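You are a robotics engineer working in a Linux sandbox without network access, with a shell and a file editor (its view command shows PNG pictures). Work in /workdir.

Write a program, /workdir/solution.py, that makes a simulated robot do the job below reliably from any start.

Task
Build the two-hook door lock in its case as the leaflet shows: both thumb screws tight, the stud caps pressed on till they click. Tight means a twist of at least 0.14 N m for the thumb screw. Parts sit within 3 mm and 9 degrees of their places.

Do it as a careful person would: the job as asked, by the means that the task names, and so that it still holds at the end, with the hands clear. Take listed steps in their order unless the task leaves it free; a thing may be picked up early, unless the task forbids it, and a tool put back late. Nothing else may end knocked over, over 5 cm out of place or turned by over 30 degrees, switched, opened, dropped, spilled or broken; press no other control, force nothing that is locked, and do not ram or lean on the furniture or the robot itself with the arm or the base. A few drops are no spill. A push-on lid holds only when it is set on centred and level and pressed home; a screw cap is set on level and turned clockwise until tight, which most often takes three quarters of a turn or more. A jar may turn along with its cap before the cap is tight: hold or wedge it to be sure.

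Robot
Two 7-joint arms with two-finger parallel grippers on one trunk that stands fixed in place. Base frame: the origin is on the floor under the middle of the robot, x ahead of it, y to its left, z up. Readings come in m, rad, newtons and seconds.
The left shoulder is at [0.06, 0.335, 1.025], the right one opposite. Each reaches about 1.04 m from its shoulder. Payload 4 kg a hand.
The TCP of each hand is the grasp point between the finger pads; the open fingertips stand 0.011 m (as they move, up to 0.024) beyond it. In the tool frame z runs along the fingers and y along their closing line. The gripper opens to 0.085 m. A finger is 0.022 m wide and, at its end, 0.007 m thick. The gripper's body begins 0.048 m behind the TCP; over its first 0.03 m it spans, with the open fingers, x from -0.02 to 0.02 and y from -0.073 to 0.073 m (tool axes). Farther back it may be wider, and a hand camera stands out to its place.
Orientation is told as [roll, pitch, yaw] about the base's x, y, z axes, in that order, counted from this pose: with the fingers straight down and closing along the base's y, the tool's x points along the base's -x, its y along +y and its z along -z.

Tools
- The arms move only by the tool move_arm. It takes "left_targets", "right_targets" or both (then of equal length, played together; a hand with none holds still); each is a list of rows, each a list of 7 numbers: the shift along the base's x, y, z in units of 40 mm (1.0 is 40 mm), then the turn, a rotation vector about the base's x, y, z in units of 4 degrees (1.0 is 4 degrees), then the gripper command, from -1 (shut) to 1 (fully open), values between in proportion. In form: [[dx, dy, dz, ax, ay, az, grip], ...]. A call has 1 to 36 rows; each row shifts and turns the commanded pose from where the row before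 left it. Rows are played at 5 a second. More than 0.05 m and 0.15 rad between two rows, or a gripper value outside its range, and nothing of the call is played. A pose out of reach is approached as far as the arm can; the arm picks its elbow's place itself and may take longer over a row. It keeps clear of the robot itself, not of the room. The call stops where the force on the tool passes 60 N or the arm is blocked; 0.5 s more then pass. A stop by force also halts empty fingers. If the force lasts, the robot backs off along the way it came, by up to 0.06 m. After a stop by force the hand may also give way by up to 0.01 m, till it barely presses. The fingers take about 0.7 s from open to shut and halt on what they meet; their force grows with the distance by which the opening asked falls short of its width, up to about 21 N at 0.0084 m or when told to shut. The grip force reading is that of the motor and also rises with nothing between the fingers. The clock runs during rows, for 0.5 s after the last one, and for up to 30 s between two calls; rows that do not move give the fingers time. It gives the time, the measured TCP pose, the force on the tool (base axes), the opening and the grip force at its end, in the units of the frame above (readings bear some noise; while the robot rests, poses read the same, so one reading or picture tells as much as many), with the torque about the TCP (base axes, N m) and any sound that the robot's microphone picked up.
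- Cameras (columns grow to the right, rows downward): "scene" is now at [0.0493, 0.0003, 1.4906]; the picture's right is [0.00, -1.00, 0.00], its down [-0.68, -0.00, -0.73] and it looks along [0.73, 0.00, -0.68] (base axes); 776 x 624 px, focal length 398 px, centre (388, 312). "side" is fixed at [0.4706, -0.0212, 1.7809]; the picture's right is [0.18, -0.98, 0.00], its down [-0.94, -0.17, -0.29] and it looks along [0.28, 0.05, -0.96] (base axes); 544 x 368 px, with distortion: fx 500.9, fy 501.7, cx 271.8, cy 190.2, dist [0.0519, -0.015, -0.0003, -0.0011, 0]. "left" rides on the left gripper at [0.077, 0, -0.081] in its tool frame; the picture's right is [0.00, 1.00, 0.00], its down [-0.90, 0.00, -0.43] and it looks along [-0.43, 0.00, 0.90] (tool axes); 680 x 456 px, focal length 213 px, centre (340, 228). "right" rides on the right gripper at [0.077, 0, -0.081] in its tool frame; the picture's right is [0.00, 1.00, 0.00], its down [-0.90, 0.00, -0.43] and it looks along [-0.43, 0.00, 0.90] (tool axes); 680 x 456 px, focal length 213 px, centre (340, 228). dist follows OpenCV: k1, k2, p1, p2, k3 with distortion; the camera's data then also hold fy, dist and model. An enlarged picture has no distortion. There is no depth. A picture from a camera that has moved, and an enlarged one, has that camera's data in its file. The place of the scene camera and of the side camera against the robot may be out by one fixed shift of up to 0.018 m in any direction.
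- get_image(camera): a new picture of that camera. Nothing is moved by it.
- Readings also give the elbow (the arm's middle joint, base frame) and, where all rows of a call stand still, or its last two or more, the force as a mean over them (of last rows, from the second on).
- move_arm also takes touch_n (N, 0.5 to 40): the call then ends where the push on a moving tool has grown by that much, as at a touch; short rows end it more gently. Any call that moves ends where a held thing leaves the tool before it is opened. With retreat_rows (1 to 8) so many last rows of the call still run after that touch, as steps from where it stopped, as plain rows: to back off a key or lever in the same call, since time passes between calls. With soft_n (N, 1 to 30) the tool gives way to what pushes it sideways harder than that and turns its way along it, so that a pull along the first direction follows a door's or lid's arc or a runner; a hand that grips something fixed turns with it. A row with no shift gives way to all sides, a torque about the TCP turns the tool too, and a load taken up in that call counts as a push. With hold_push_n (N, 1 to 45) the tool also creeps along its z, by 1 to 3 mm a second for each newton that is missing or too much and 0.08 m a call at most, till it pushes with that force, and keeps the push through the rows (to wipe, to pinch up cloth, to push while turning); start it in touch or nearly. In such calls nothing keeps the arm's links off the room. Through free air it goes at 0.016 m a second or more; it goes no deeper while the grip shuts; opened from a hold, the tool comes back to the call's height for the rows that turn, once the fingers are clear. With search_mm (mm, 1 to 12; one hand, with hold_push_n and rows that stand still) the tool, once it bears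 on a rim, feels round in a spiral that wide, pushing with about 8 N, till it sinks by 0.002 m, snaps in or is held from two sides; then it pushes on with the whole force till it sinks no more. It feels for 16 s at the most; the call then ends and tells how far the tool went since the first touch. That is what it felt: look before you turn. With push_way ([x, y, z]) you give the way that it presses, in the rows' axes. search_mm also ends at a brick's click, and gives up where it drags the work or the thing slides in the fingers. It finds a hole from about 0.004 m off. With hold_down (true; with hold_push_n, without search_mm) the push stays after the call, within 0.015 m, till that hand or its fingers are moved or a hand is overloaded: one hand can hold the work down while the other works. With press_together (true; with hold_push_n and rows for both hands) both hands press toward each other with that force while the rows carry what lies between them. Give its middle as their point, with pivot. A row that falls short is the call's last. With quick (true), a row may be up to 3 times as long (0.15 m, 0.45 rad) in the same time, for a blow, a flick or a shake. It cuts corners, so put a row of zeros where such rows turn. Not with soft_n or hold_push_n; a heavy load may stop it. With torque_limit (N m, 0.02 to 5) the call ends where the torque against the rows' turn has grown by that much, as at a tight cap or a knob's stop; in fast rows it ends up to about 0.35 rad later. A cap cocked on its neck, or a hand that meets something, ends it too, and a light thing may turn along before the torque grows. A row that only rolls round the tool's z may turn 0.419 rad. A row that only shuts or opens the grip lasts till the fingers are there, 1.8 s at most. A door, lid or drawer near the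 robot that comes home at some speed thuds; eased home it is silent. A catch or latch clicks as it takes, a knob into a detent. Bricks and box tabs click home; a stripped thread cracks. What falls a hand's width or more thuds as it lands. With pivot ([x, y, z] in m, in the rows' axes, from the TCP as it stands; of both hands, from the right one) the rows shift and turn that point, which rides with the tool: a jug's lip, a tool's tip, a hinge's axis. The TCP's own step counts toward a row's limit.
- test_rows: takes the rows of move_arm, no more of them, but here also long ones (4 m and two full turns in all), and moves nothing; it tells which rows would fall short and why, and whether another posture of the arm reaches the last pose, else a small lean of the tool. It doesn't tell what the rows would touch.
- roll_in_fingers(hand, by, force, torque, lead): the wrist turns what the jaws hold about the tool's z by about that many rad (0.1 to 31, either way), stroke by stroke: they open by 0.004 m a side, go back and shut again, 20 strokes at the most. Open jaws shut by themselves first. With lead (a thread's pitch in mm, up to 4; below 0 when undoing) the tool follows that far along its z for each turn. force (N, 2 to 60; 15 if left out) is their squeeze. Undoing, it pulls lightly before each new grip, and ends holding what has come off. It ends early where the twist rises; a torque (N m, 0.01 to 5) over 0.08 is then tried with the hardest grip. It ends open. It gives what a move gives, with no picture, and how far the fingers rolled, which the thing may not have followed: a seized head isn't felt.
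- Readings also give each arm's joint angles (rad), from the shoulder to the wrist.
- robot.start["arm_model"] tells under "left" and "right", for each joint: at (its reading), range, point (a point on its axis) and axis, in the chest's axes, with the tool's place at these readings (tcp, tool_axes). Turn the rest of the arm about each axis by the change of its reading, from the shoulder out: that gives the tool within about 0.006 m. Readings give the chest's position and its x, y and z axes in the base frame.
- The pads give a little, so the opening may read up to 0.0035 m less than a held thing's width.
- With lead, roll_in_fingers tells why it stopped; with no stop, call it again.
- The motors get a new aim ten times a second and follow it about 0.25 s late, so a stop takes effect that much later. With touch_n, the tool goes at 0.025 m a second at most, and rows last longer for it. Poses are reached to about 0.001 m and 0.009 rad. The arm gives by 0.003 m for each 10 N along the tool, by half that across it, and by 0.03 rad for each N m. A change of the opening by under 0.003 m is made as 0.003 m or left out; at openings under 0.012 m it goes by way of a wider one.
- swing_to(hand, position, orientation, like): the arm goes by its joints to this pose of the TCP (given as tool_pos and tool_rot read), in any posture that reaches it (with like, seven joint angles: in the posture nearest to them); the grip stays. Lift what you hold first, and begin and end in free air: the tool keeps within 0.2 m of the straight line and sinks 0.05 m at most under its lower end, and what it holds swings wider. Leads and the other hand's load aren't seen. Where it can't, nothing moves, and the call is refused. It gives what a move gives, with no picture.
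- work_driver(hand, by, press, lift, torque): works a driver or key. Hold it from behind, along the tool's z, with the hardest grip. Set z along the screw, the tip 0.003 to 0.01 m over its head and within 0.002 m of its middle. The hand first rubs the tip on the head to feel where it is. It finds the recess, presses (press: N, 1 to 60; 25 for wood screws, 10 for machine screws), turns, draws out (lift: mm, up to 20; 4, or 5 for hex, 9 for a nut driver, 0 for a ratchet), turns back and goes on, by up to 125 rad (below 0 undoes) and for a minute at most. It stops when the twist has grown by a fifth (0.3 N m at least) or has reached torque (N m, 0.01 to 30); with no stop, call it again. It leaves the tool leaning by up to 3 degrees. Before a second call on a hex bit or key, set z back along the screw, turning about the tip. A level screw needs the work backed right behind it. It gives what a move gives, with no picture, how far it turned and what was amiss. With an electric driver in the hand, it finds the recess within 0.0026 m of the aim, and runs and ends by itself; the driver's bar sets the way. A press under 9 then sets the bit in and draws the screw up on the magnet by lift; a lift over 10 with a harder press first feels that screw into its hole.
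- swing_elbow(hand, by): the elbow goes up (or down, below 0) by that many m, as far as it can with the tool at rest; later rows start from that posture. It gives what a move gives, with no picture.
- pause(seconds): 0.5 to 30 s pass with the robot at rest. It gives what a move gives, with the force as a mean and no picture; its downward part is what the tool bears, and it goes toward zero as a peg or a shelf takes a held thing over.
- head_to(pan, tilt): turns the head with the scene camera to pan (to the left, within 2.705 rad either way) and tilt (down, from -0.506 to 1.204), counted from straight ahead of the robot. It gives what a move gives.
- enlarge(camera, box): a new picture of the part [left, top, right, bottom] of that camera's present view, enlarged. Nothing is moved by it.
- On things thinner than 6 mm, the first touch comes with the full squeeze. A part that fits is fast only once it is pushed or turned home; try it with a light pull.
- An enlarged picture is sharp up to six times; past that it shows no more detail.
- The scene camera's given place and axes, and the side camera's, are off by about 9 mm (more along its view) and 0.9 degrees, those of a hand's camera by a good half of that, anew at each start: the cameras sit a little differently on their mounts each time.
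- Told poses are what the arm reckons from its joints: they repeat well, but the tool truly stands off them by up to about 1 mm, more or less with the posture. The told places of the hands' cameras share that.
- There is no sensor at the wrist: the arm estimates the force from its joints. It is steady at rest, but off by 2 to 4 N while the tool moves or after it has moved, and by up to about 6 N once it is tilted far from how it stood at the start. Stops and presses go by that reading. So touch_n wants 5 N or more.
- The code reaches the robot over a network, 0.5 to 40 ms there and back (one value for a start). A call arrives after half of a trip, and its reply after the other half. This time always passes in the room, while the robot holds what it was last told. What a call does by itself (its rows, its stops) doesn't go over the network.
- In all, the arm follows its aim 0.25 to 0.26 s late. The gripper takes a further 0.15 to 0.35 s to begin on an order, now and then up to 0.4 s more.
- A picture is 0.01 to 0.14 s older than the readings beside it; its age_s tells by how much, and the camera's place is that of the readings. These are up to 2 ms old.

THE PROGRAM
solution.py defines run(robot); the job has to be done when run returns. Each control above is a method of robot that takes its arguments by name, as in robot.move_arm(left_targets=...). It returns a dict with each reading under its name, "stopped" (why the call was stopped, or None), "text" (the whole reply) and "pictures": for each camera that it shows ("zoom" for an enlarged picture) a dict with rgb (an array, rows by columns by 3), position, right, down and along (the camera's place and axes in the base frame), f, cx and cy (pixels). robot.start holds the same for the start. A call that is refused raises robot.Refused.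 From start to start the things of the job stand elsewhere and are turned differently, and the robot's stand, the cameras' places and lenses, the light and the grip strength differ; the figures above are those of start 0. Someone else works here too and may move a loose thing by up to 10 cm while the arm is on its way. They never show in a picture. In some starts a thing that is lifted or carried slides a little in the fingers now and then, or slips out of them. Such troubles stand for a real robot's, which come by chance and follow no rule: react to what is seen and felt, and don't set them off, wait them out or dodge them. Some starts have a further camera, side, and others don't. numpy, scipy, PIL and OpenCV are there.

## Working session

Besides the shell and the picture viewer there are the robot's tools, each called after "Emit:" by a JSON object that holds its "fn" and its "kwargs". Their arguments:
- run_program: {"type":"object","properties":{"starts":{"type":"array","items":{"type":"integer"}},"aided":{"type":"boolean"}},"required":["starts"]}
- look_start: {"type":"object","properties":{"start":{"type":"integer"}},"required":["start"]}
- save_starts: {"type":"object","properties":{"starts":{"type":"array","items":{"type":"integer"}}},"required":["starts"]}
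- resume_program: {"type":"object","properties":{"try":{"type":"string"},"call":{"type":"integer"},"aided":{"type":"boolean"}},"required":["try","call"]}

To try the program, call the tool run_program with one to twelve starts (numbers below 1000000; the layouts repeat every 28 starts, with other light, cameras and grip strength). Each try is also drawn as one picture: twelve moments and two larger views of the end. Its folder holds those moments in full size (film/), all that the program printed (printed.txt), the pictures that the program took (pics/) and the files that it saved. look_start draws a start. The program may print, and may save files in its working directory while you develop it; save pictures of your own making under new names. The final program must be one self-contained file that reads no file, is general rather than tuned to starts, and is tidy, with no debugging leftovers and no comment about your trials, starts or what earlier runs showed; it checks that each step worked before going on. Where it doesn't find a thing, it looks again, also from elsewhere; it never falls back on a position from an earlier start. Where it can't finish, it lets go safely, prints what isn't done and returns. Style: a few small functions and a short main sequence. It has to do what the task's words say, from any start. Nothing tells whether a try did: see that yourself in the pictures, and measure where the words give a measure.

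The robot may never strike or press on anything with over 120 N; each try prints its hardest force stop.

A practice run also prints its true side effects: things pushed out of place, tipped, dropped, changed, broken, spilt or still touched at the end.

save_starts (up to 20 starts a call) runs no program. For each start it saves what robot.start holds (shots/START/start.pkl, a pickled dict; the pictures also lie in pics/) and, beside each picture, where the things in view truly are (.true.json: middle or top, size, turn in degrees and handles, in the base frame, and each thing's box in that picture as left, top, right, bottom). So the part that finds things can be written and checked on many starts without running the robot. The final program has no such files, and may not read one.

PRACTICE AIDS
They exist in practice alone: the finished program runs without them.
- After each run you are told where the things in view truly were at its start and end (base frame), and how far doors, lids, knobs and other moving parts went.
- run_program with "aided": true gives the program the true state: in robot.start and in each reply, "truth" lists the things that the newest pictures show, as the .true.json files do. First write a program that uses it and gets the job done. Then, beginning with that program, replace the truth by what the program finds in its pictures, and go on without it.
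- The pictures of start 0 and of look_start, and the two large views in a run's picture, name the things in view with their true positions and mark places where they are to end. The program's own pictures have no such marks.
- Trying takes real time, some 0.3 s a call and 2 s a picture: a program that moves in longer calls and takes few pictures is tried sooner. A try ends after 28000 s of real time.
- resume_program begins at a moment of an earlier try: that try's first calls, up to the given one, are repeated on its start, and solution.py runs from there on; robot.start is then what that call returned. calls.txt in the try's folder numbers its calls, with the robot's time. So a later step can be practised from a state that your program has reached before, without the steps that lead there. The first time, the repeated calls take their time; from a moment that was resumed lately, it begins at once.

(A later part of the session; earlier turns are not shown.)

```bash
cd /workdir; for k in 60 85 87 93 94; do echo "== $k"; grep -aE "STEP|TROUBLE|SURVEY|SEARCH|PULLOUT|PICK|RESULT|DROP|TRUTH|END|Error" runs/029_start$k/log.txt | cut -c1-200 | awk 'NR>2' | tail -${N:-42}; done
```

```text
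== 60
898s c599 o33 SURVEY wanted ['guide'] found []
905s c614 o34 SEARCH guide [ 625. -104.] gain 16.5 (array([620. , -85.7, 752.1]), array([ 0.01, -0.15,  0.99]), 93) 23s
905s c615 o34 TRUTH searched []
905s c615 o34 PICK guide [621.2 -85.5 744.3] [-6.3 -7.8 93.2]
958s c629 o36 PICK guide [ 609.9 -320.1  740. ] [  0.  -0. -60.]
996s c653 o41 RESULT guide True
996s c653 o41 STEP 7 fit_part hub
996s c653 o41 PICK hub [531.6 303.2 740. ] [ 0.  0. 79.]
1024s c668 o42 TROUBLE the hub slipped out of the fingers
1046s c694 o42 SURVEY wanted ['hub'] found [('hub', '[665.  -33.3 751.9] [  42.6 -169.1  -24.2]')]
1055s c709 o43 SEARCH hub [661. -26.] gain 22.3 (array([660.9, -31.3, 755.2]), array([-0.01,  0.36,  0.93]), 100) 17s
1055s c710 o43 TRUTH searched [([657.0, -32.0, 747.0], -80.0, 158)]
1055s c710 o43 PICK hub [663.1 -31.  745.2] [14.6 18.8 98.9]
1110s c733 o45 TROUBLE something is in the way of the hub
1153s c768 o46 SURVEY wanted ['hub', 'faceplate'] found [('hub', '[554.4 130.8 751.9] [ 118.8 -118.3  -16.9]'), ('faceplate', '[ 554.  -153.5  740. ] [ 0.   0.  90.2]')]
1161s c771 o47 PICK hub [554.7 130.3 751.9] [ 118.8 -118.3  -16.9]
1161s c771 o47 PULLOUT hub [554.7 130.3 751.9] [ 118.8 -118.3  -16.9]
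1190s c784 o47 TROUBLE the hub could not be taken as it lay
1211s c812 o47 SURVEY wanted ['hub'] found [('hub', '[555.7 313.6 751.9] [143.2 -83.  -11.9]')]
1221s c817 o48 PICK hub [555.1 313.1 751.9] [142.9 -83.6 -11.9]
1221s c817 o48 PULLOUT hub [555.1 313.1 751.9] [142.9 -83.6 -11.9]
1254s c832 o48 TROUBLE the hub could not be taken as it lay
1273s c857 o48 SURVEY wanted 18 found 18
1348s c898 o53 SEARCH bar [700. 140.] gain 27.2 (array([698.3, 139.3, 754.7]), array([-0. , -0.1,  1. ]), 91) 16s
1348s c899 o53 TRUTH searched [([698.0, 140.0, 753.0], -89.0, 0)]
1391s c924 o55 SEARCH cover [776. 140.] gain 32.4 (array([775.3, 140.1, 765.5]), array([ 0.  , -0.01,  1.  ]), -89) 21s
1391s c925 o55 TRUTH searched [([775.0, 140.0, 764.0], -89.0, 0)]
1459s c955 o59 SEARCH spindle [ 787. -406.] gain 9.0 (array([ 786.2, -404.7,  767.9]), array([-0.  , -0.01,  1.  ]), 90) 11s
1459s c956 o59 TRUTH searched [([785.0, -405.0, 765.0], -90.0, 0)]
1542s c1002 o64 SURVEY wanted ['spindle'] found [('spindle', '[ 787.1 -406.   744. ] [ 0.   0.  89.4]')]
1549s c1017 o65 SEARCH spindle [ 787. -406.] gain 8.9 (array([ 786.5, -404.7,  767.4]), array([-0.  , -0.01,  1.  ]), 90) 11s
1549s c1018 o65 TRUTH searched [([785.0, -405.0, 765.0], -90.0, 0)]
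1549s c1018 o65 PICK hook [579.5 220.5 740. ] [ 0.   0.  89.8]
1594s c1036 o67 PICK hub [554.7 307.2 751.9] [  84.6 -148.2  -21.2]
1594s c1036 o67 PULLOUT hub [554.7 307.2 751.9] [  84.6 -148.2  -21.2]
1631s c1052 o67 TROUBLE the hub could not be taken as it lay
1653s c1080 o67 SURVEY wanted ['hub'] found [('hub', '[555.8 313.5 751.9] [143.  -83.4 -11.9]')]
1662s c1085 o68 PICK hub [554.8 312.3 751.9] [142.9 -83.6 -11.9]
1662s c1085 o68 PULLOUT hub [554.8 312.3 751.9] [142.9 -83.6 -11.9]
1696s c1099 o68 TROUBLE the hub could not be taken as it lay
1696s c1099 o68 RESULT hub False
1698s c1100 o68 END real 2972 cpu 327
== 85
903s c542 o26 PULLOUT guide [531.2 -30.6 752. ] [-70.5  70.3  69.3]
950s c550 o26 TROUBLE the guide could not be taken as it lay
973s c575 o26 SURVEY wanted ['guide'] found []
980s c590 o27 SEARCH guide [531. -23.] gain 10.4 (array([528.3, -31.2, 752.1]), array([-0.99,  0.14,  0.01]), -3) 23s
980s c591 o27 TRUTH searched [([808.0, 47.0, 748.0], 85.0, 0), ([527.0, -30.0, 752.0], 21.0, 90)]
1041s c625 o27 SURVEY wanted ['guide'] found []
1056s c645 o28 SEARCH guide [551. 119.] gain 1.5 (array([528. ,  80.3, 757.2]), array([-0.99, -0.12, -0.08]), -33) 22s
1056s c646 o28 TRUTH searched [([808.0, 47.0, 748.0], 85.0, 0), ([527.0, -30.0, 752.0], 21.0, 90)]
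1094s c667 o29 SEARCH guide [551. -21.] gain 6.3 (array([557.1,  19.4, 747.6]), array([-0.01, -0.88, -0.47]), 0) 22s
1094s c668 o29 TRUTH searched [([808.0, 47.0, 748.0], 85.0, 0), ([527.0, -30.0, 752.0], 21.0, 90)]
1140s c695 o29 SURVEY wanted ['guide'] found []
1147s c710 o30 SEARCH guide [531. -23.] gain 8.7 (array([528.1, -31.1, 752.4]), array([-0.99,  0.13,  0.02]), -7) 28s
1147s c711 o30 TRUTH searched [([808.0, 47.0, 748.0], 85.0, 0), ([527.0, -30.0, 752.0], 21.0, 90)]
1147s c711 o30 PICK guide [527.8 -23.2 752.3] [ 70.6  63.7 -62.7]
1147s c711 o30 PULLOUT guide [527.8 -23.2 752.3] [ 70.6  63.7 -62.7]
1212s c729 o30 TROUBLE the guide could not be taken as it lay
1237s c755 o30 SURVEY wanted ['guide'] found []
1245s c770 o31 SEARCH guide [528. -31.] gain 9.0 (array([556.9,  19.3, 747.3]), array([ 0.02, -0.88, -0.47]), 0) 24s
1245s c771 o31 TRUTH searched [([808.0, 47.0, 748.0], 85.0, 0), ([527.0, -33.0, 752.0], 133.0, 90)]
1302s c805 o31 SURVEY wanted ['guide'] found []
1317s c825 o32 SEARCH guide [551. 119.] gain -0.3 (array([529.6,  19.6, 750.5]), array([-0.08,  0.05,  1.  ]), 90) 22s
1317s c826 o32 TRUTH searched [([808.0, 47.0, 748.0], 85.0, 0), ([527.0, -33.0, 752.0], 133.0, 90)]
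1356s c847 o33 SEARCH guide [551. -21.] gain 6.9 (array([556.9,  19.1, 748.2]), array([ 0.02, -0.87, -0.48]), 0) 25s
1356s c848 o33 TRUTH searched [([808.0, 47.0, 748.0], 85.0, 0), ([527.0, -33.0, 752.0], 133.0, 90)]
1403s c875 o33 SURVEY wanted ['guide'] found []
1410s c890 o34 SEARCH guide [528. -31.] gain 10.8 (array([557.1,  19.2, 747.8]), array([ 0.01, -0.88, -0.47]), 0) 23s
1410s c891 o34 TRUTH searched [([808.0, 47.0, 748.0], 85.0, 0), ([527.0, -33.0, 752.0], 133.0, 90)]
1410s c891 o34 PICK guide [557.1  12.2 751.5] [-118.    -0.5   -0.3]
1479s c910 o35 TROUBLE the fingers did not close on the guide
1500s c936 o35 SURVEY wanted 20 found 19
1521s c955 o37 SEARCH guide [558.  22.] gain 10.2 (array([528.8, -31.7, 751.7]), array([-0.99, -0.13,  0.05]), 19) 21s
1521s c956 o37 TRUTH searched [([808.0, 47.0, 748.0], 85.0, 0), ([527.0, -33.0, 752.0], 146.0, 90)]
1628s c1003 o43 SEARCH bar [707. 230.] gain 25.7 (array([707.2, 230.2, 753.3]), array([-0.  , -0.12,  0.99]), 92) 14s
1628s c1004 o43 TRUTH searched [([707.0, 230.0, 753.0], -88.0, 0)]
1647s c1019 o44 SEARCH cover [784. 233.] gain 24.6 (array([783.8, 232.5, 764. ]), array([ 0., -0.,  1.]), -88) 19s
1647s c1020 o44 TRUTH searched [([784.0, 232.0, 764.0], -88.0, 0)]
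1707s c1049 o48 SEARCH spindle [ 785. -356.] gain 8.2 (array([ 784.5, -355.4,  766. ]), array([0.01, 0.01, 1.  ]), 90) 11s
1707s c1050 o48 TRUTH searched [([785.0, -355.0, 765.0], -90.0, 0)]
    ok=persist(b,set_up_case) if name=='case' else persist(b,fit_part,*_L[name][k]); log('RESULT',name,ok)
    if _T[0]>1750: raise RuntimeError('practice time cap')
RuntimeError: practice time cap
1753s c1066 o50 END real 3425 cpu 548
== 87
1046s c833 o40 SURVEY wanted 20 found 20
1081s c856 o42 SEARCH hub [751. 111.] gain 0.1 (array([750.2, 111.9, 753.3]), array([-0.68,  0.73, -0.  ]), -130) 17s
1081s c857 o42 TRUTH searched [([751.0, 114.0, 750.0], 51.0, 90)]
1103s c872 o43 SEARCH hub [711. 108.] gain -4.7 (array([743.4, 115.3, 756.1]), array([ 0.64,  0.63, -0.43]), -63) 16s
1103s c873 o43 TRUTH searched [([751.0, 114.0, 750.0], 51.0, 90)]
1187s c912 o49 SEARCH bar [694. 333.] gain 25.3 (array([692.4, 328.9, 754.4]), array([ 0.01, -0.09,  1.  ]), 94) 14s
1187s c913 o49 TRUTH searched [([692.0, 329.0, 753.0], -86.0, 0)]
1229s c936 o51 SEARCH cover [842. 362.] gain 19.0 (array([840.7, 361.3, 763.2]), array([-0.07,  0.01,  1.  ]), -32) 17s
1229s c937 o51 TRUTH searched [([840.0, 362.0, 762.0], -32.0, 4)]
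1301s c971 o55 SEARCH spindle [ 785. -255.] gain 8.7 (array([ 784.7, -254.7,  766.8]), array([0.01, 0.01, 1.  ]), 90) 13s
1301s c972 o55 TRUTH searched [([785.0, -255.0, 765.0], -90.0, 0)]
1396s c1018 o60 SURVEY wanted ['hub', 'spindle'] found [('spindle', '[ 785.3 -254.3  744. ] [ 0.   0.  90.4]'), ('hub', '[756.9 115.3 751.9] [156.9 -49.   -7. ]')]
1419s c1042 o62 SEARCH hub [753. 110.] gain 0.4 (array([746. , 107.5, 757.9]), array([-0.6 ,  0.8 , -0.01]), -131) 13s
1419s c1043 o62 TRUTH searched [([751.0, 114.0, 750.0], 51.0, 90)]
1437s c1058 o63 SEARCH hub [589.  70.] gain -7.1 (array([575.5,  72.1, 758. ]), array([-0.08,  0.95, -0.3 ]), 99) 14s
1437s c1059 o63 TRUTH searched [([751.0, 114.0, 750.0], 51.0, 90)]
1461s c1075 o64 SEARCH hub [613. -68.] gain -7.7 (array([602.4, -76.4, 758.2]), array([ 0.31,  0.89, -0.33]), 94) 14s
1461s c1076 o64 TRUTH searched [([751.0, 114.0, 750.0], 51.0, 90)]
1481s c1091 o65 SEARCH spindle [ 785. -254.] gain 8.4 (array([ 784.4, -254.8,  766.5]), array([-0.  ,  0.03,  1.  ]), 90) 10s
1481s c1092 o65 TRUTH searched [([785.0, -255.0, 765.0], -90.0, 0)]
1520s c1122 o65 SURVEY wanted ['hub'] found []
1532s c1138 o66 SEARCH hub [711. 108.] gain -0.5 (array([745.4, 106.1, 756.3]), array([-0.77,  0.64, -0.01]), -130) 13s
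1532s c1139 o66 TRUTH searched [([751.0, 114.0, 750.0], 51.0, 90)]
1532s c1139 o66 TROUBLE the hub was not found
1558s c1160 o66 SURVEY wanted ['hub'] found [('hub', '[755.6 118.4 740. ] [  0.    0.  153.4]')]
1575s c1180 o68 SEARCH hub [750. 113.] gain -3.1 (array([601.8,   2.8, 752.9]), array([ 0.11, -0.08,  0.99]), 96) 13s
1575s c1181 o68 TRUTH searched [([751.0, 114.0, 750.0], 51.0, 90)]
1594s c1196 o69 SEARCH hub [711. 108.] gain -3.8 (array([601.9,   2.9, 753.3]), array([ 0.11, -0.05,  0.99]), 96) 13s
1594s c1197 o69 TRUTH searched [([751.0, 114.0, 750.0], 51.0, 90)]
1619s c1218 o69 SURVEY wanted ['hub'] found [('hub', '[756.3 115.9 751.9] [156.6 -49.9  -7.1]')]
1642s c1243 o71 SEARCH hub [753. 109.] gain -1.2 (array([745.3, 106.4, 756.5]), array([-0.77,  0.64,  0.  ]), -131) 13s
1642s c1244 o71 TRUTH searched [([751.0, 114.0, 750.0], 51.0, 90)]
1661s c1259 o72 SEARCH hub [589.  70.] gain -2.2 (array([632.6, 162.5, 753.1]), array([-0.61,  0.02, -0.79]), 68) 15s
1661s c1260 o72 TRUTH searched [([751.0, 114.0, 750.0], 51.0, 90)]
1685s c1276 o73 SEARCH hub [613. -68.] gain -8.0 (array([601. ,  -0.3, 751.8]), array([-0.2 , -0.03,  0.98]), 100) 15s
1685s c1277 o73 TRUTH searched [([751.0, 114.0, 750.0], 51.0, 90)]
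1728s c1308 o73 SURVEY wanted ['hub'] found []
1740s c1324 o74 SEARCH hub [711. 108.] gain 0.1 (array([745.3, 106.2, 755.6]), array([-0.8 ,  0.6 , -0.01]), -130) 14s
1740s c1325 o74 TRUTH searched [([751.0, 114.0, 750.0], 51.0, 90)]
1740s c1325 o74 TROUBLE the hub was not found
1740s c1325 o74 RESULT hub False
1740s c1325 o74 END real 3525 cpu 655
== 93
764s c585 o32 TRUTH searched [([589.0, -11.0, 794.0], 180.0, 0)]
764s c585 o32 TROUBLE the spindle was not found
789s c607 o32 SURVEY wanted ['spindle'] found []
805s c628 o33 SEARCH spindle [576.  13.] gain -2.5 (array([596.2, -21.3, 764. ]), array([-0.03,  0.  ,  1.  ]), 90) 13s
805s c629 o33 TRUTH searched [([589.0, -11.0, 794.0], 180.0, 0)]
832s c651 o33 SURVEY wanted ['spindle'] found []
848s c672 o34 SEARCH spindle [591.  50.] gain -2.2 (array([595.9, -23. , 764. ]), array([-0.09, -0.07,  0.99]), 84) 12s
848s c673 o34 TRUTH searched [([589.0, -11.0, 794.0], 180.0, 0)]
870s c690 o35 SEARCH spindle [591. -90.] gain -4.6 (array([593. ,  -0.2, 779.6]), array([-0.99, -0.06,  0.1 ]), 46) 11s
870s c691 o35 TRUTH searched [([589.0, -11.0, 794.0], 180.0, 0)]
908s c721 o35 SURVEY wanted ['spindle'] found []
924s c742 o36 SEARCH spindle [576.  13.] gain -3.4 (array([596.4, -21.2, 764.1]), array([ 0.01, -0.04,  1.  ]), -2) 13s
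924s c743 o36 TRUTH searched [([589.0, -11.0, 794.0], 180.0, 0)]
924s c743 o36 TROUBLE the spindle was not found
949s c764 o36 SURVEY wanted 18 found 17
970s c785 o37 SEARCH spindle [576.  13.] gain -3.5 (array([596.2, -21.1, 764.1]), array([ 0.  , -0.05,  1.  ]), -3) 13s
970s c786 o37 TRUTH searched [([589.0, -11.0, 794.0], 180.0, 0)]
1079s c838 o45 SEARCH bar [696. 252.] gain 26.5 (array([695. , 250.2, 754. ]), array([ 0.  , -0.09,  1.  ]), 91) 14s
1079s c839 o45 TRUTH searched [([695.0, 251.0, 753.0], -89.0, 0)]
1183s c891 o52 SURVEY wanted ['spindle'] found []
1201s c912 o53 SEARCH spindle [591.  49.] gain 0.6 (array([593.5, -20.2, 782.2]), array([ 0.02, -0.09,  1.  ]), 11) 14s
1201s c913 o53 TRUTH searched [([589.0, -11.0, 794.0], 180.0, 0)]
1230s c933 o54 SEARCH spindle [591. -91.] gain -5.4 (array([596.5, -20.8, 763.6]), array([-0.01, -0.01,  1.  ]), 88) 13s
1230s c934 o54 TRUTH searched [([589.0, -11.0, 794.0], 180.0, 0)]
1270s c964 o54 SURVEY wanted ['spindle'] found []
1287s c985 o55 SEARCH spindle [576.  13.] gain -2.3 (array([597.1, -20.7, 762. ]), array([-0.04, -0.02,  1.  ]), 88) 12s
1287s c986 o55 TRUTH searched [([589.0, -11.0, 794.0], 180.0, 0)]
1287s c986 o55 TROUBLE the spindle was not found
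1312s c1008 o55 SURVEY wanted ['spindle'] found []
1328s c1029 o56 SEARCH spindle [576.  13.] gain -3.7 (array([596.3, -21.1, 763.8]), array([ 0.  , -0.04,  1.  ]), -3) 12s
1328s c1030 o56 TRUTH searched [([589.0, -11.0, 794.0], 180.0, 0)]
1353s c1052 o56 SURVEY wanted ['spindle'] found []
1369s c1073 o57 SEARCH spindle [591.  50.] gain -2.1 (array([594.4, -22.9, 764. ]), array([-0.08, -0.01,  1.  ]), 99) 14s
1369s c1074 o57 TRUTH searched [([589.0, -11.0, 794.0], 180.0, 0)]
1399s c1094 o58 SEARCH spindle [591. -90.] gain -4.4 (array([593.5,   2.3, 779.4]), array([-1.  ,  0.05, -0.05]), -151) 12s
1399s c1095 o58 TRUTH searched [([589.0, -11.0, 794.0], 180.0, 0)]
1438s c1125 o58 SURVEY wanted ['spindle'] found []
1455s c1146 o59 SEARCH spindle [576.  13.] gain -3.4 (array([596.1, -21.1, 764.3]), array([-0.05, -0.01,  1.  ]), 88) 12s
1455s c1147 o59 TRUTH searched [([589.0, -11.0, 794.0], 180.0, 0)]
1455s c1147 o59 TROUBLE the spindle was not found
1455s c1147 o59 RESULT spindle False
1455s c1147 o59 END real 2937 cpu 355
== 94
869s c686 o37 TRUTH searched [([504.0, -71.0, 746.0], -180.0, 95)]
903s c713 o37 SURVEY wanted ['spindle'] found []
910s c728 o38 SEARCH spindle [ 550. -140.] gain -0.2 (array([503. , -71.8, 752.1]), array([-0.9 ,  0.04,  0.44]), 8) 11s
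910s c729 o38 TRUTH searched [([504.0, -71.0, 746.0], -180.0, 95)]
926s c744 o39 SEARCH spindle [551.  -0.] gain 6.0 (array([503.5, -71.6, 745. ]), array([-0.99, -0.02,  0.11]), -4) 11s
926s c745 o39 TRUTH searched [([504.0, -71.0, 746.0], -180.0, 95)]
959s c772 o39 SURVEY wanted ['spindle'] found []
966s c787 o40 SEARCH spindle [519. -51.] gain 2.3 (array([501. , -71.1, 747. ]), array([-0.99, -0.08, -0.06]), 56) 11s
966s c788 o40 TRUTH searched [([504.0, -71.0, 746.0], -180.0, 95)]
966s c788 o40 TROUBLE the spindle was not found
1010s c823 o40 SURVEY wanted 18 found 18
1026s c838 o41 SEARCH spindle [504. -72.] gain 2.4 (array([504.5, -70.9, 746. ]), array([-1.  , -0.01,  0.08]), -1) 11s
1026s c839 o41 TRUTH searched [([504.0, -71.0, 746.0], -180.0, 95)]
1042s c854 o42 SEARCH spindle [519. -51.] gain 4.3 (array([504.7, -70.8, 746.1]), array([-0.99,  0.08,  0.09]), 45) 11s
1042s c855 o42 TRUTH searched [([504.0, -71.0, 746.0], -180.0, 95)]
1138s c906 o50 SEARCH bar [696. 160.] gain 18.9 (array([694.6, 158.8, 754.3]), array([-0.  , -0.12,  0.99]), 90) 14s
1138s c907 o50 TRUTH searched [([695.0, 159.0, 753.0], -90.0, 0)]
1239s c962 o57 SURVEY wanted ['spindle'] found []
1246s c977 o58 SEARCH spindle [ 550. -140.] gain 0.6 (array([477.5, -93. , 744.9]), array([-0.97, -0.25,  0.01]), -179) 13s
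1246s c978 o58 TRUTH searched [([504.0, -71.0, 746.0], -180.0, 95)]
1264s c993 o59 SEARCH spindle [551.  -0.] gain 3.1 (array([501.3, -71.7, 745.2]), array([-1.  , -0.02,  0.08]), -10) 12s
1264s c994 o59 TRUTH searched [([504.0, -71.0, 746.0], -180.0, 95)]
1299s c1020 o59 SURVEY wanted ['spindle'] found []
1307s c1035 o60 SEARCH spindle [519. -51.] gain 2.1 (array([501. , -71.3, 746.3]), array([-1.  ,  0.07,  0.07]), 48) 12s
1307s c1036 o60 TRUTH searched [([504.0, -71.0, 746.0], -180.0, 95)]
1307s c1036 o60 TROUBLE the spindle was not found
1352s c1070 o60 SURVEY wanted ['spindle'] found [('spindle', '[515.8 -73.5 744. ] [-126.4    1.8  126.4]')]
1394s c1100 o62 SEARCH spindle [499. -71.] gain 3.5 (array([503.8, -70.7, 746.4]), array([-0.98, -0.18, -0.06]), 75) 11s
1394s c1101 o62 TRUTH searched [([504.0, -71.0, 746.0], -180.0, 95)]
1410s c1116 o63 SEARCH spindle [519. -51.] gain 1.2 (array([501.1, -71.1, 746. ]), array([-0.99,  0.08,  0.08]), 51) 13s
1410s c1117 o63 TRUTH searched [([504.0, -71.0, 746.0], -180.0, 95)]
1446s c1143 o63 SURVEY wanted ['spindle'] found []
1453s c1158 o64 SEARCH spindle [ 550. -140.] gain 2.3 (array([ 477.8, -106.2,  745.9]), array([-0.97, -0.24, -0.01]), 177) 11s
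1453s c1159 o64 TRUTH searched [([504.0, -71.0, 746.0], -180.0, 95)]
1469s c1174 o65 SEARCH spindle [551.  -0.] gain 4.4 (array([497.5, -71.7, 745.3]), array([-1.  ,  0.01, -0.08]), -6) 11s
1469s c1175 o65 TRUTH searched [([504.0, -71.0, 746.0], -180.0, 95)]
1503s c1201 o65 SURVEY wanted ['spindle'] found []
1510s c1216 o66 SEARCH spindle [519. -51.] gain 3.5 (array([504.5, -71.1, 746.4]), array([-0.99,  0.07,  0.09]), 42) 10s
1510s c1217 o66 TRUTH searched [([504.0, -71.0, 746.0], -180.0, 95)]
1510s c1217 o66 TROUBLE the spindle was not found
1510s c1217 o66 RESULT spindle False
1510s c1217 o66 END real 2922 cpu 407
```

```bash
cd /workdir; for k in 90 92 97; do echo "== $k"; grep -aE "STEP|TROUBLE|SEARCH|PULLOUT|PICK|RESULT|DROP|TRUTH|END|Error|VERIFY" runs/029_start$k/log.txt | sed 's/array//g' | cut -c1-150 | awk 'NR>2' | tail -${N:-36}; done; for k in 86 89 91 98; do echo "== $k"; grep -aE "TROUBLE|RESULT|END" runs/029_start$k/log.txt | awk '{printf "%s %s %s %s %s| ", $1,$4,$5,$6,$7}'; echo; done
```

```text
== 90
401s c241 o10 PICK cover [620.   59.6 740. ] [ 0.  0. 90.]
457s c271 o15   VERIFY cover 0.09 [-0.4 -0.7 -0.3  0.2  1.2  0.8] level [-0.1 -0.1  1.9]
465s c276 o15 TROUBLE the fingers did not close on the cover
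501s c317 o16 SEARCH cover [ 694. -203.] gain 56.7 (([ 693.3, -203.1,  775.6]), ([0.  , 0.01, 1.  ]), -90) 21s
501s c318 o16 TRUTH searched [([692.0, -203.0, 775.0], -90.0, 0)]
501s c318 o16 PICK cover [ 693.4 -203.1  761.6] [  0.2  -0.4 -89.6]
551s c334 o18 PICK cover [ 579.8 -440.6  740. ] [   0.    0. -120.]
660s c427 o35 TROUBLE the cover does not go in
694s c458 o36 PICK cover [ 581.8 -440.9  739.5] [   0.1   -0.4 -119.8]
803s c541 o53 TROUBLE the cover does not go in
882s c590 o55 PICK cover [620.2  60.4 740. ] [ 0.   0.  90.2]
938s c618 o60   VERIFY cover 0.83 [ 0.5 -0.8  0.1  0.1  0.3 -0. ] level [ 0.3 -0.7 -0. ]
938s c618 o60 RESULT cover True
938s c618 o60 STEP 5 fit_part screw
938s c618 o60 PICK screw [ 605.8 -201.9  740. ] [ 0.   0.  -0.1]
968s c633 o61 DROP screw f 0.51 cover 0.81 [ 664. -148.  801.]
968s c634 o61 TRUTH dropped []
968s c634 o61 TROUBLE staged drop
1001s c674 o62 SEARCH screw [ 657. -160.] gain 5.1 (([ 656.8, -159.6,  754.4]), ([ 0.27,  0.18, -0.95]), 3) 52s
1001s c675 o62 TRUTH searched []
1037s c690 o63 SEARCH screw [ 687. -126.] gain 1.5 (([ 655.4, -158.1,  745.4]), ([-0.66,  0.06,  0.75]), -34) 50s
1037s c691 o63 TRUTH searched []
1093s c729 o64 SEARCH screw [ 655. -163.] gain 2.8 (([ 654.2, -161.2,  745.8]), ([-0.51,  0.49,  0.7 ]), 67) 49s
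1093s c730 o64 TRUTH searched []
1128s c745 o65 SEARCH screw [ 693. -272.] gain -6.8 (([ 779.9, -335.1,  770.2]), ([-0.69, -0.69,  0.23]), 93) 56s
1128s c746 o65 TRUTH searched []
1164s c761 o66 SEARCH screw [ 693. -132.] gain 4.6 (([ 655.9, -159.6,  755.3]), ([ 0.42,  0.15, -0.9 ]), 4) 52s
1164s c762 o66 TRUTH searched []
1231s c807 o67 SEARCH screw [ 656. -162.] gain 3.3 (([ 657. , -157.3,  745.9]), ([-0.31, -0.58,  0.75]), -139) 50s
1231s c808 o67 TRUTH searched []
1266s c823 o68 SEARCH screw [ 687. -126.] gain 2.1 (([ 655.9, -157.4,  745. ]), ([-0.2 , -0.64,  0.74]), -132) 51s
1266s c824 o68 TRUTH searched []
1266s c824 o68 PICK screw [ 755.9 -357.1  740. ] [ 0.   0.  14.9]
1334s c846 o73   VERIFY screw 0.69 [ 0.  -1.1  0.5 -0.   0.2 -0.1] level [ 0.2 -0.8  0.5]
1334s c846 o73 RESULT screw True
1334s c846 o73 END real 2821 cpu 526
== 92
897s c526 o41 TROUBLE staged drop
938s c568 o42 SEARCH backplate [ 656. -114.] gain 62.8 (([ 659.3, -135.9,  798.9]), ([-0., -0.,  1.]), 70) 22s
938s c569 o42 TRUTH searched [([659.0, -136.0, 798.0], 70.0, 0)]
938s c569 o42 PICK backplate [ 659.3 -136.   794.4] [-0.2  0.1 70.2]
1008s c588 o44 PICK backplate [ 680.3 -359.9  740. ] [   0.    0. -120.]
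1044s c601 o45 TROUBLE the backplate slipped out of the fingers
1091s c651 o46 SEARCH backplate [ 666. -148.] gain 34.5 (([ 669.7, -151.4,  786. ]), ([0.  , 0.79, 0.61]), 70) 20s
1091s c652 o46 TRUTH searched [([670.0, -151.0, 786.0], 70.0, 52)]
1091s c652 o46 PICK backplate [ 666.4 -150.2  783.3] [45.3 31.7 65. ]
1091s c652 o46 PULLOUT backplate [ 666.4 -150.2  783.3] [45.3 31.7 65. ]
1144s c668 o46 TROUBLE the backplate could not be taken as it lay
1170s c708 o47 SEARCH backplate [ 659. -382.] gain -8.3 (([ 673.8, -151.3,  772.1]), ([-0.03,  0.21,  0.98]), 71) 19s
1170s c709 o47 TRUTH searched [([659.0, -382.0, 764.0], 40.0, 90)]
1216s c747 o48 SEARCH backplate [694. -83.] gain -11.6 (([ 670.8, -159.5,  764.7]), ([-0.  ,  0.23,  0.97]), 70) 22s
1216s c748 o48 TRUTH searched [([659.0, -382.0, 764.0], 40.0, 90)]
1244s c763 o49 SEARCH backplate [ 647. -215.] gain -14.9 (([ 664.1, -147.5,  763.7]), ([-0.  , -0.2 ,  0.98]), 70) 27s
1244s c764 o49 TRUTH searched [([659.0, -382.0, 764.0], 40.0, 90)]
1307s c809 o50 SEARCH backplate [ 659. -382.] gain -8.0 (([ 674.6, -152.2,  773.1]), ([-0.02,  0.25,  0.97]), 70) 21s
1307s c810 o50 TRUTH searched [([659.0, -382.0, 764.0], 40.0, 90)]
1307s c810 o50 TROUBLE the backplate was not found
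1361s c847 o51 SEARCH backplate [ 659. -382.] gain -6.0 (([ 673.3, -149.9,  770.4]), ([-0.02,  0.18,  0.98]), 70) 18s
1361s c848 o51 TRUTH searched [([659.0, -382.0, 764.0], 40.0, 90)]
1510s c926 o59 SEARCH bar [704. 101.] gain 25.3 (([704.4,  99.5, 753.9]), ([ 0.  , -0.11,  0.99]), 90) 14s
1510s c927 o59 TRUTH searched [([704.0, 99.0, 753.0], -90.0, 0)]
1573s c959 o63 SEARCH spindle [ 785. -455.] gain 8.7 (([ 784.3, -454. ,  766.3]), ([0.04, 0.04, 1.  ]), 92) 12s
1573s c960 o63 TRUTH searched [([785.0, -455.0, 765.0], -90.0, 0)]
1643s c1010 o67 SEARCH backplate [694. -83.] gain -11.3 (([ 671.1, -158.3,  765.7]), ([-0.  ,  0.25,  0.97]), 70) 20s
1643s c1011 o67 TRUTH searched [([659.0, -382.0, 764.0], 40.0, 90)]
1669s c1026 o68 SEARCH backplate [ 647. -215.] gain -15.7 (([ 664.2, -147.8,  763.8]), ([ 0.  , -0.18,  0.98]), 70) 19s
1669s c1027 o68 TRUTH searched [([659.0, -382.0, 764.0], 40.0, 90)]
1716s c1050 o70 SEARCH spindle [ 785. -455.] gain 8.6 (([ 784.6, -454.4,  766.6]), ([0.01, 0.02, 1.  ]), 90) 10s
1716s c1051 o70 TRUTH searched [([785.0, -455.0, 765.0], -90.0, 0)]
    ok=persist(b,set_up_case) if name=='case' else persist(b,fit_part,*_L[name][k]); log('RESULT',name,ok)
    if _T[0]>1750: raise RuntimeError('practice time cap')
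RuntimeError: practice time cap
1751s c1071 o70 END real 3148 cpu 424
== 97
526s c336 o21 TROUBLE staged drop
547s c373 o22 SEARCH hub [617.  -8.] gain 25.4 (([615.5,   4.7, 763.7]), ([0.01, 0.1 , 1.  ]), 87) 15s
547s c374 o22 TRUTH searched [([614.0, 5.0, 762.0], 87.0, 6)]
547s c374 o22 PICK hub [620.3   4.5 754.7] [ 4.7  3.9 86.7]
597s c394 o24 PICK hub [550.5 159.6 740. ] [ 0.  0. 30.]
625s c414 o29   VERIFY hub 0.47 [ 0.4  0.7  1.4 -0.2  0.1  0.7] level [0.3 1.4 0.7]
625s c414 o29 RESULT hub True
625s c414 o29 STEP 7 fit_part hook
625s c414 o29 PICK hook [537.9 362.2 740. ] [  0.    0.  168.6]
652s c430 o30 DROP hook f 0.62 cover 0.83 [603.  90. 799.]
652s c431 o30 TRUTH dropped [([881.0, 208.0, 748.0], -90.0, 0), ([611.0, 85.0, 774.0], 88.0, 11)]
652s c431 o30 TROUBLE staged drop
686s c476 o31 SEARCH hook [621.  64.] gain 32.2 (([611.5,  84.3, 775.4]), ([ 0.  , -0.21,  0.98]), 88) 16s
686s c477 o31 TRUTH searched [([881.0, 208.0, 748.0], -90.0, 0), ([611.0, 85.0, 774.0], 88.0, 11)]
686s c477 o31 PICK hook [601.4  79.7 764.6] [-9.4 -9.2 87.4]
743s c499 o33 PICK hook [ 730.5 -140.3  740. ] [  0.   0. -30.]
835s c565 o46 TROUBLE move_arm was refused: row 2 steps farther than a row can; nothing moved
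896s c608 o48 PICK hook [729.7 -79.2 740. ] [0.  0.  0.2]
1018s c701 o65 TROUBLE the hook does not go in
1073s c743 o67 PICK hook [ 730.2 -108.7  740. ] [  0.    0.  -29.8]
1188s c816 o80 TROUBLE move_arm was refused: row 2 steps farther than a row can; nothing moved
1284s c882 o83 SEARCH hook [ 729. -123.] gain -7.6 (([640.8, -54.3, 764.3]), ([-0.52, -0.71, -0.47]), -100) 17s
1284s c883 o83 TRUTH searched [([881.0, 208.0, 748.0], -90.0, 0), ([729.0, -122.0, 748.0], -30.0, 0)]
1339s c914 o88 SEARCH cover [779. 206.] gain 28.4 (([776.2, 204.8, 765.8]), ([-0., -0.,  1.]), -90) 21s
1339s c915 o88 TRUTH searched [([775.0, 205.0, 764.0], -90.0, 0)]
1409s c949 o92 SEARCH spindle [ 787. -357.] gain 8.8 (([ 785.4, -355.4,  768.1]), ([-0.01,  0.01,  1.  ]), 90) 11s
1409s c950 o92 TRUTH searched [([785.0, -355.0, 765.0], -90.0, 0)]
1526s c1019 o99 SEARCH spindle [ 787. -356.] gain 8.1 (([ 785.8, -355.5,  767.9]), ([-0.01, -0.01,  1.  ]), 91) 12s
1526s c1020 o99 TRUTH searched [([785.0, -355.0, 765.0], -90.0, 0)]
1526s c1020 o99 PICK hook [ 731.4 -108.4  740. ] [  0.   0. -30.]
1681s c1126 o116 TROUBLE the hook does not go in
1735s c1167 o118 PICK hook [ 730.  -108.6  740. ] [  0.    0.  -29.9]
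    ok=persist(b,set_up_case) if name=='case' else persist(b,fit_part,*_L[name][k]); log('RESULT',name,ok)
    if _T[0]>1750: raise RuntimeError('practice time cap')
RuntimeError: practice time cap
1753s c1172 o119 END real 3173 cpu 237
== 86
98s TROUBLE the case slipped| 188s TROUBLE the case could| 273s TROUBLE the part slipped| 431s TROUBLE the case slipped| 505s RESULT case True | 528s TROUBLE staged drop | 649s TROUBLE the part slipped| 705s RESULT hub True | 737s TROUBLE staged drop | 852s RESULT hook True | 896s TROUBLE staged drop | 977s TROUBLE the hook slipped| 1064s RESULT hook True | 1088s TROUBLE staged drop | 1193s TROUBLE the bar slipped| 1247s TROUBLE the bar slipped| 1310s RESULT bar True | 1310s END real 2259 cpu| 
== 89
163s RESULT case True | 211s TROUBLE staged drop | 322s RESULT faceplate True | 380s TROUBLE staged drop | 481s TROUBLE the cover slipped| 627s RESULT cover True | 658s TROUBLE staged drop | 727s RESULT screw True | 764s TROUBLE staged drop | 921s RESULT screw True | 984s TROUBLE staged drop | 1061s TROUBLE the backplate slipped| 1219s RESULT backplate True | 1219s END real 2185 cpu| 
== 91
189s RESULT case True | 206s TROUBLE the cover is| 262s TROUBLE the cover slipped| 431s RESULT cover True | 470s TROUBLE staged drop | 539s RESULT backplate True | 569s TROUBLE staged drop | 726s RESULT cylinder True | 747s TROUBLE the handle slipped| 808s TROUBLE staged drop | 956s RESULT handle True | 999s TROUBLE staged drop | 1166s RESULT cap True | 1262s TROUBLE staged drop | 1440s TROUBLE the cap could| 1505s TROUBLE the cap is| 1719s RESULT cap True | 1719s END real 3203 cpu| 
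== 98
121s RESULT case True | 186s RESULT cover True | 211s TROUBLE the screw slipped| 290s TROUBLE staged drop | 505s TROUBLE the screw is| 550s TROUBLE the screw slipped| 1021s RESULT screw True | 1105s TROUBLE staged drop | 1344s TROUBLE the screw slipped| 1416s RESULT screw True | 1416s END real 2649 cpu| 
```

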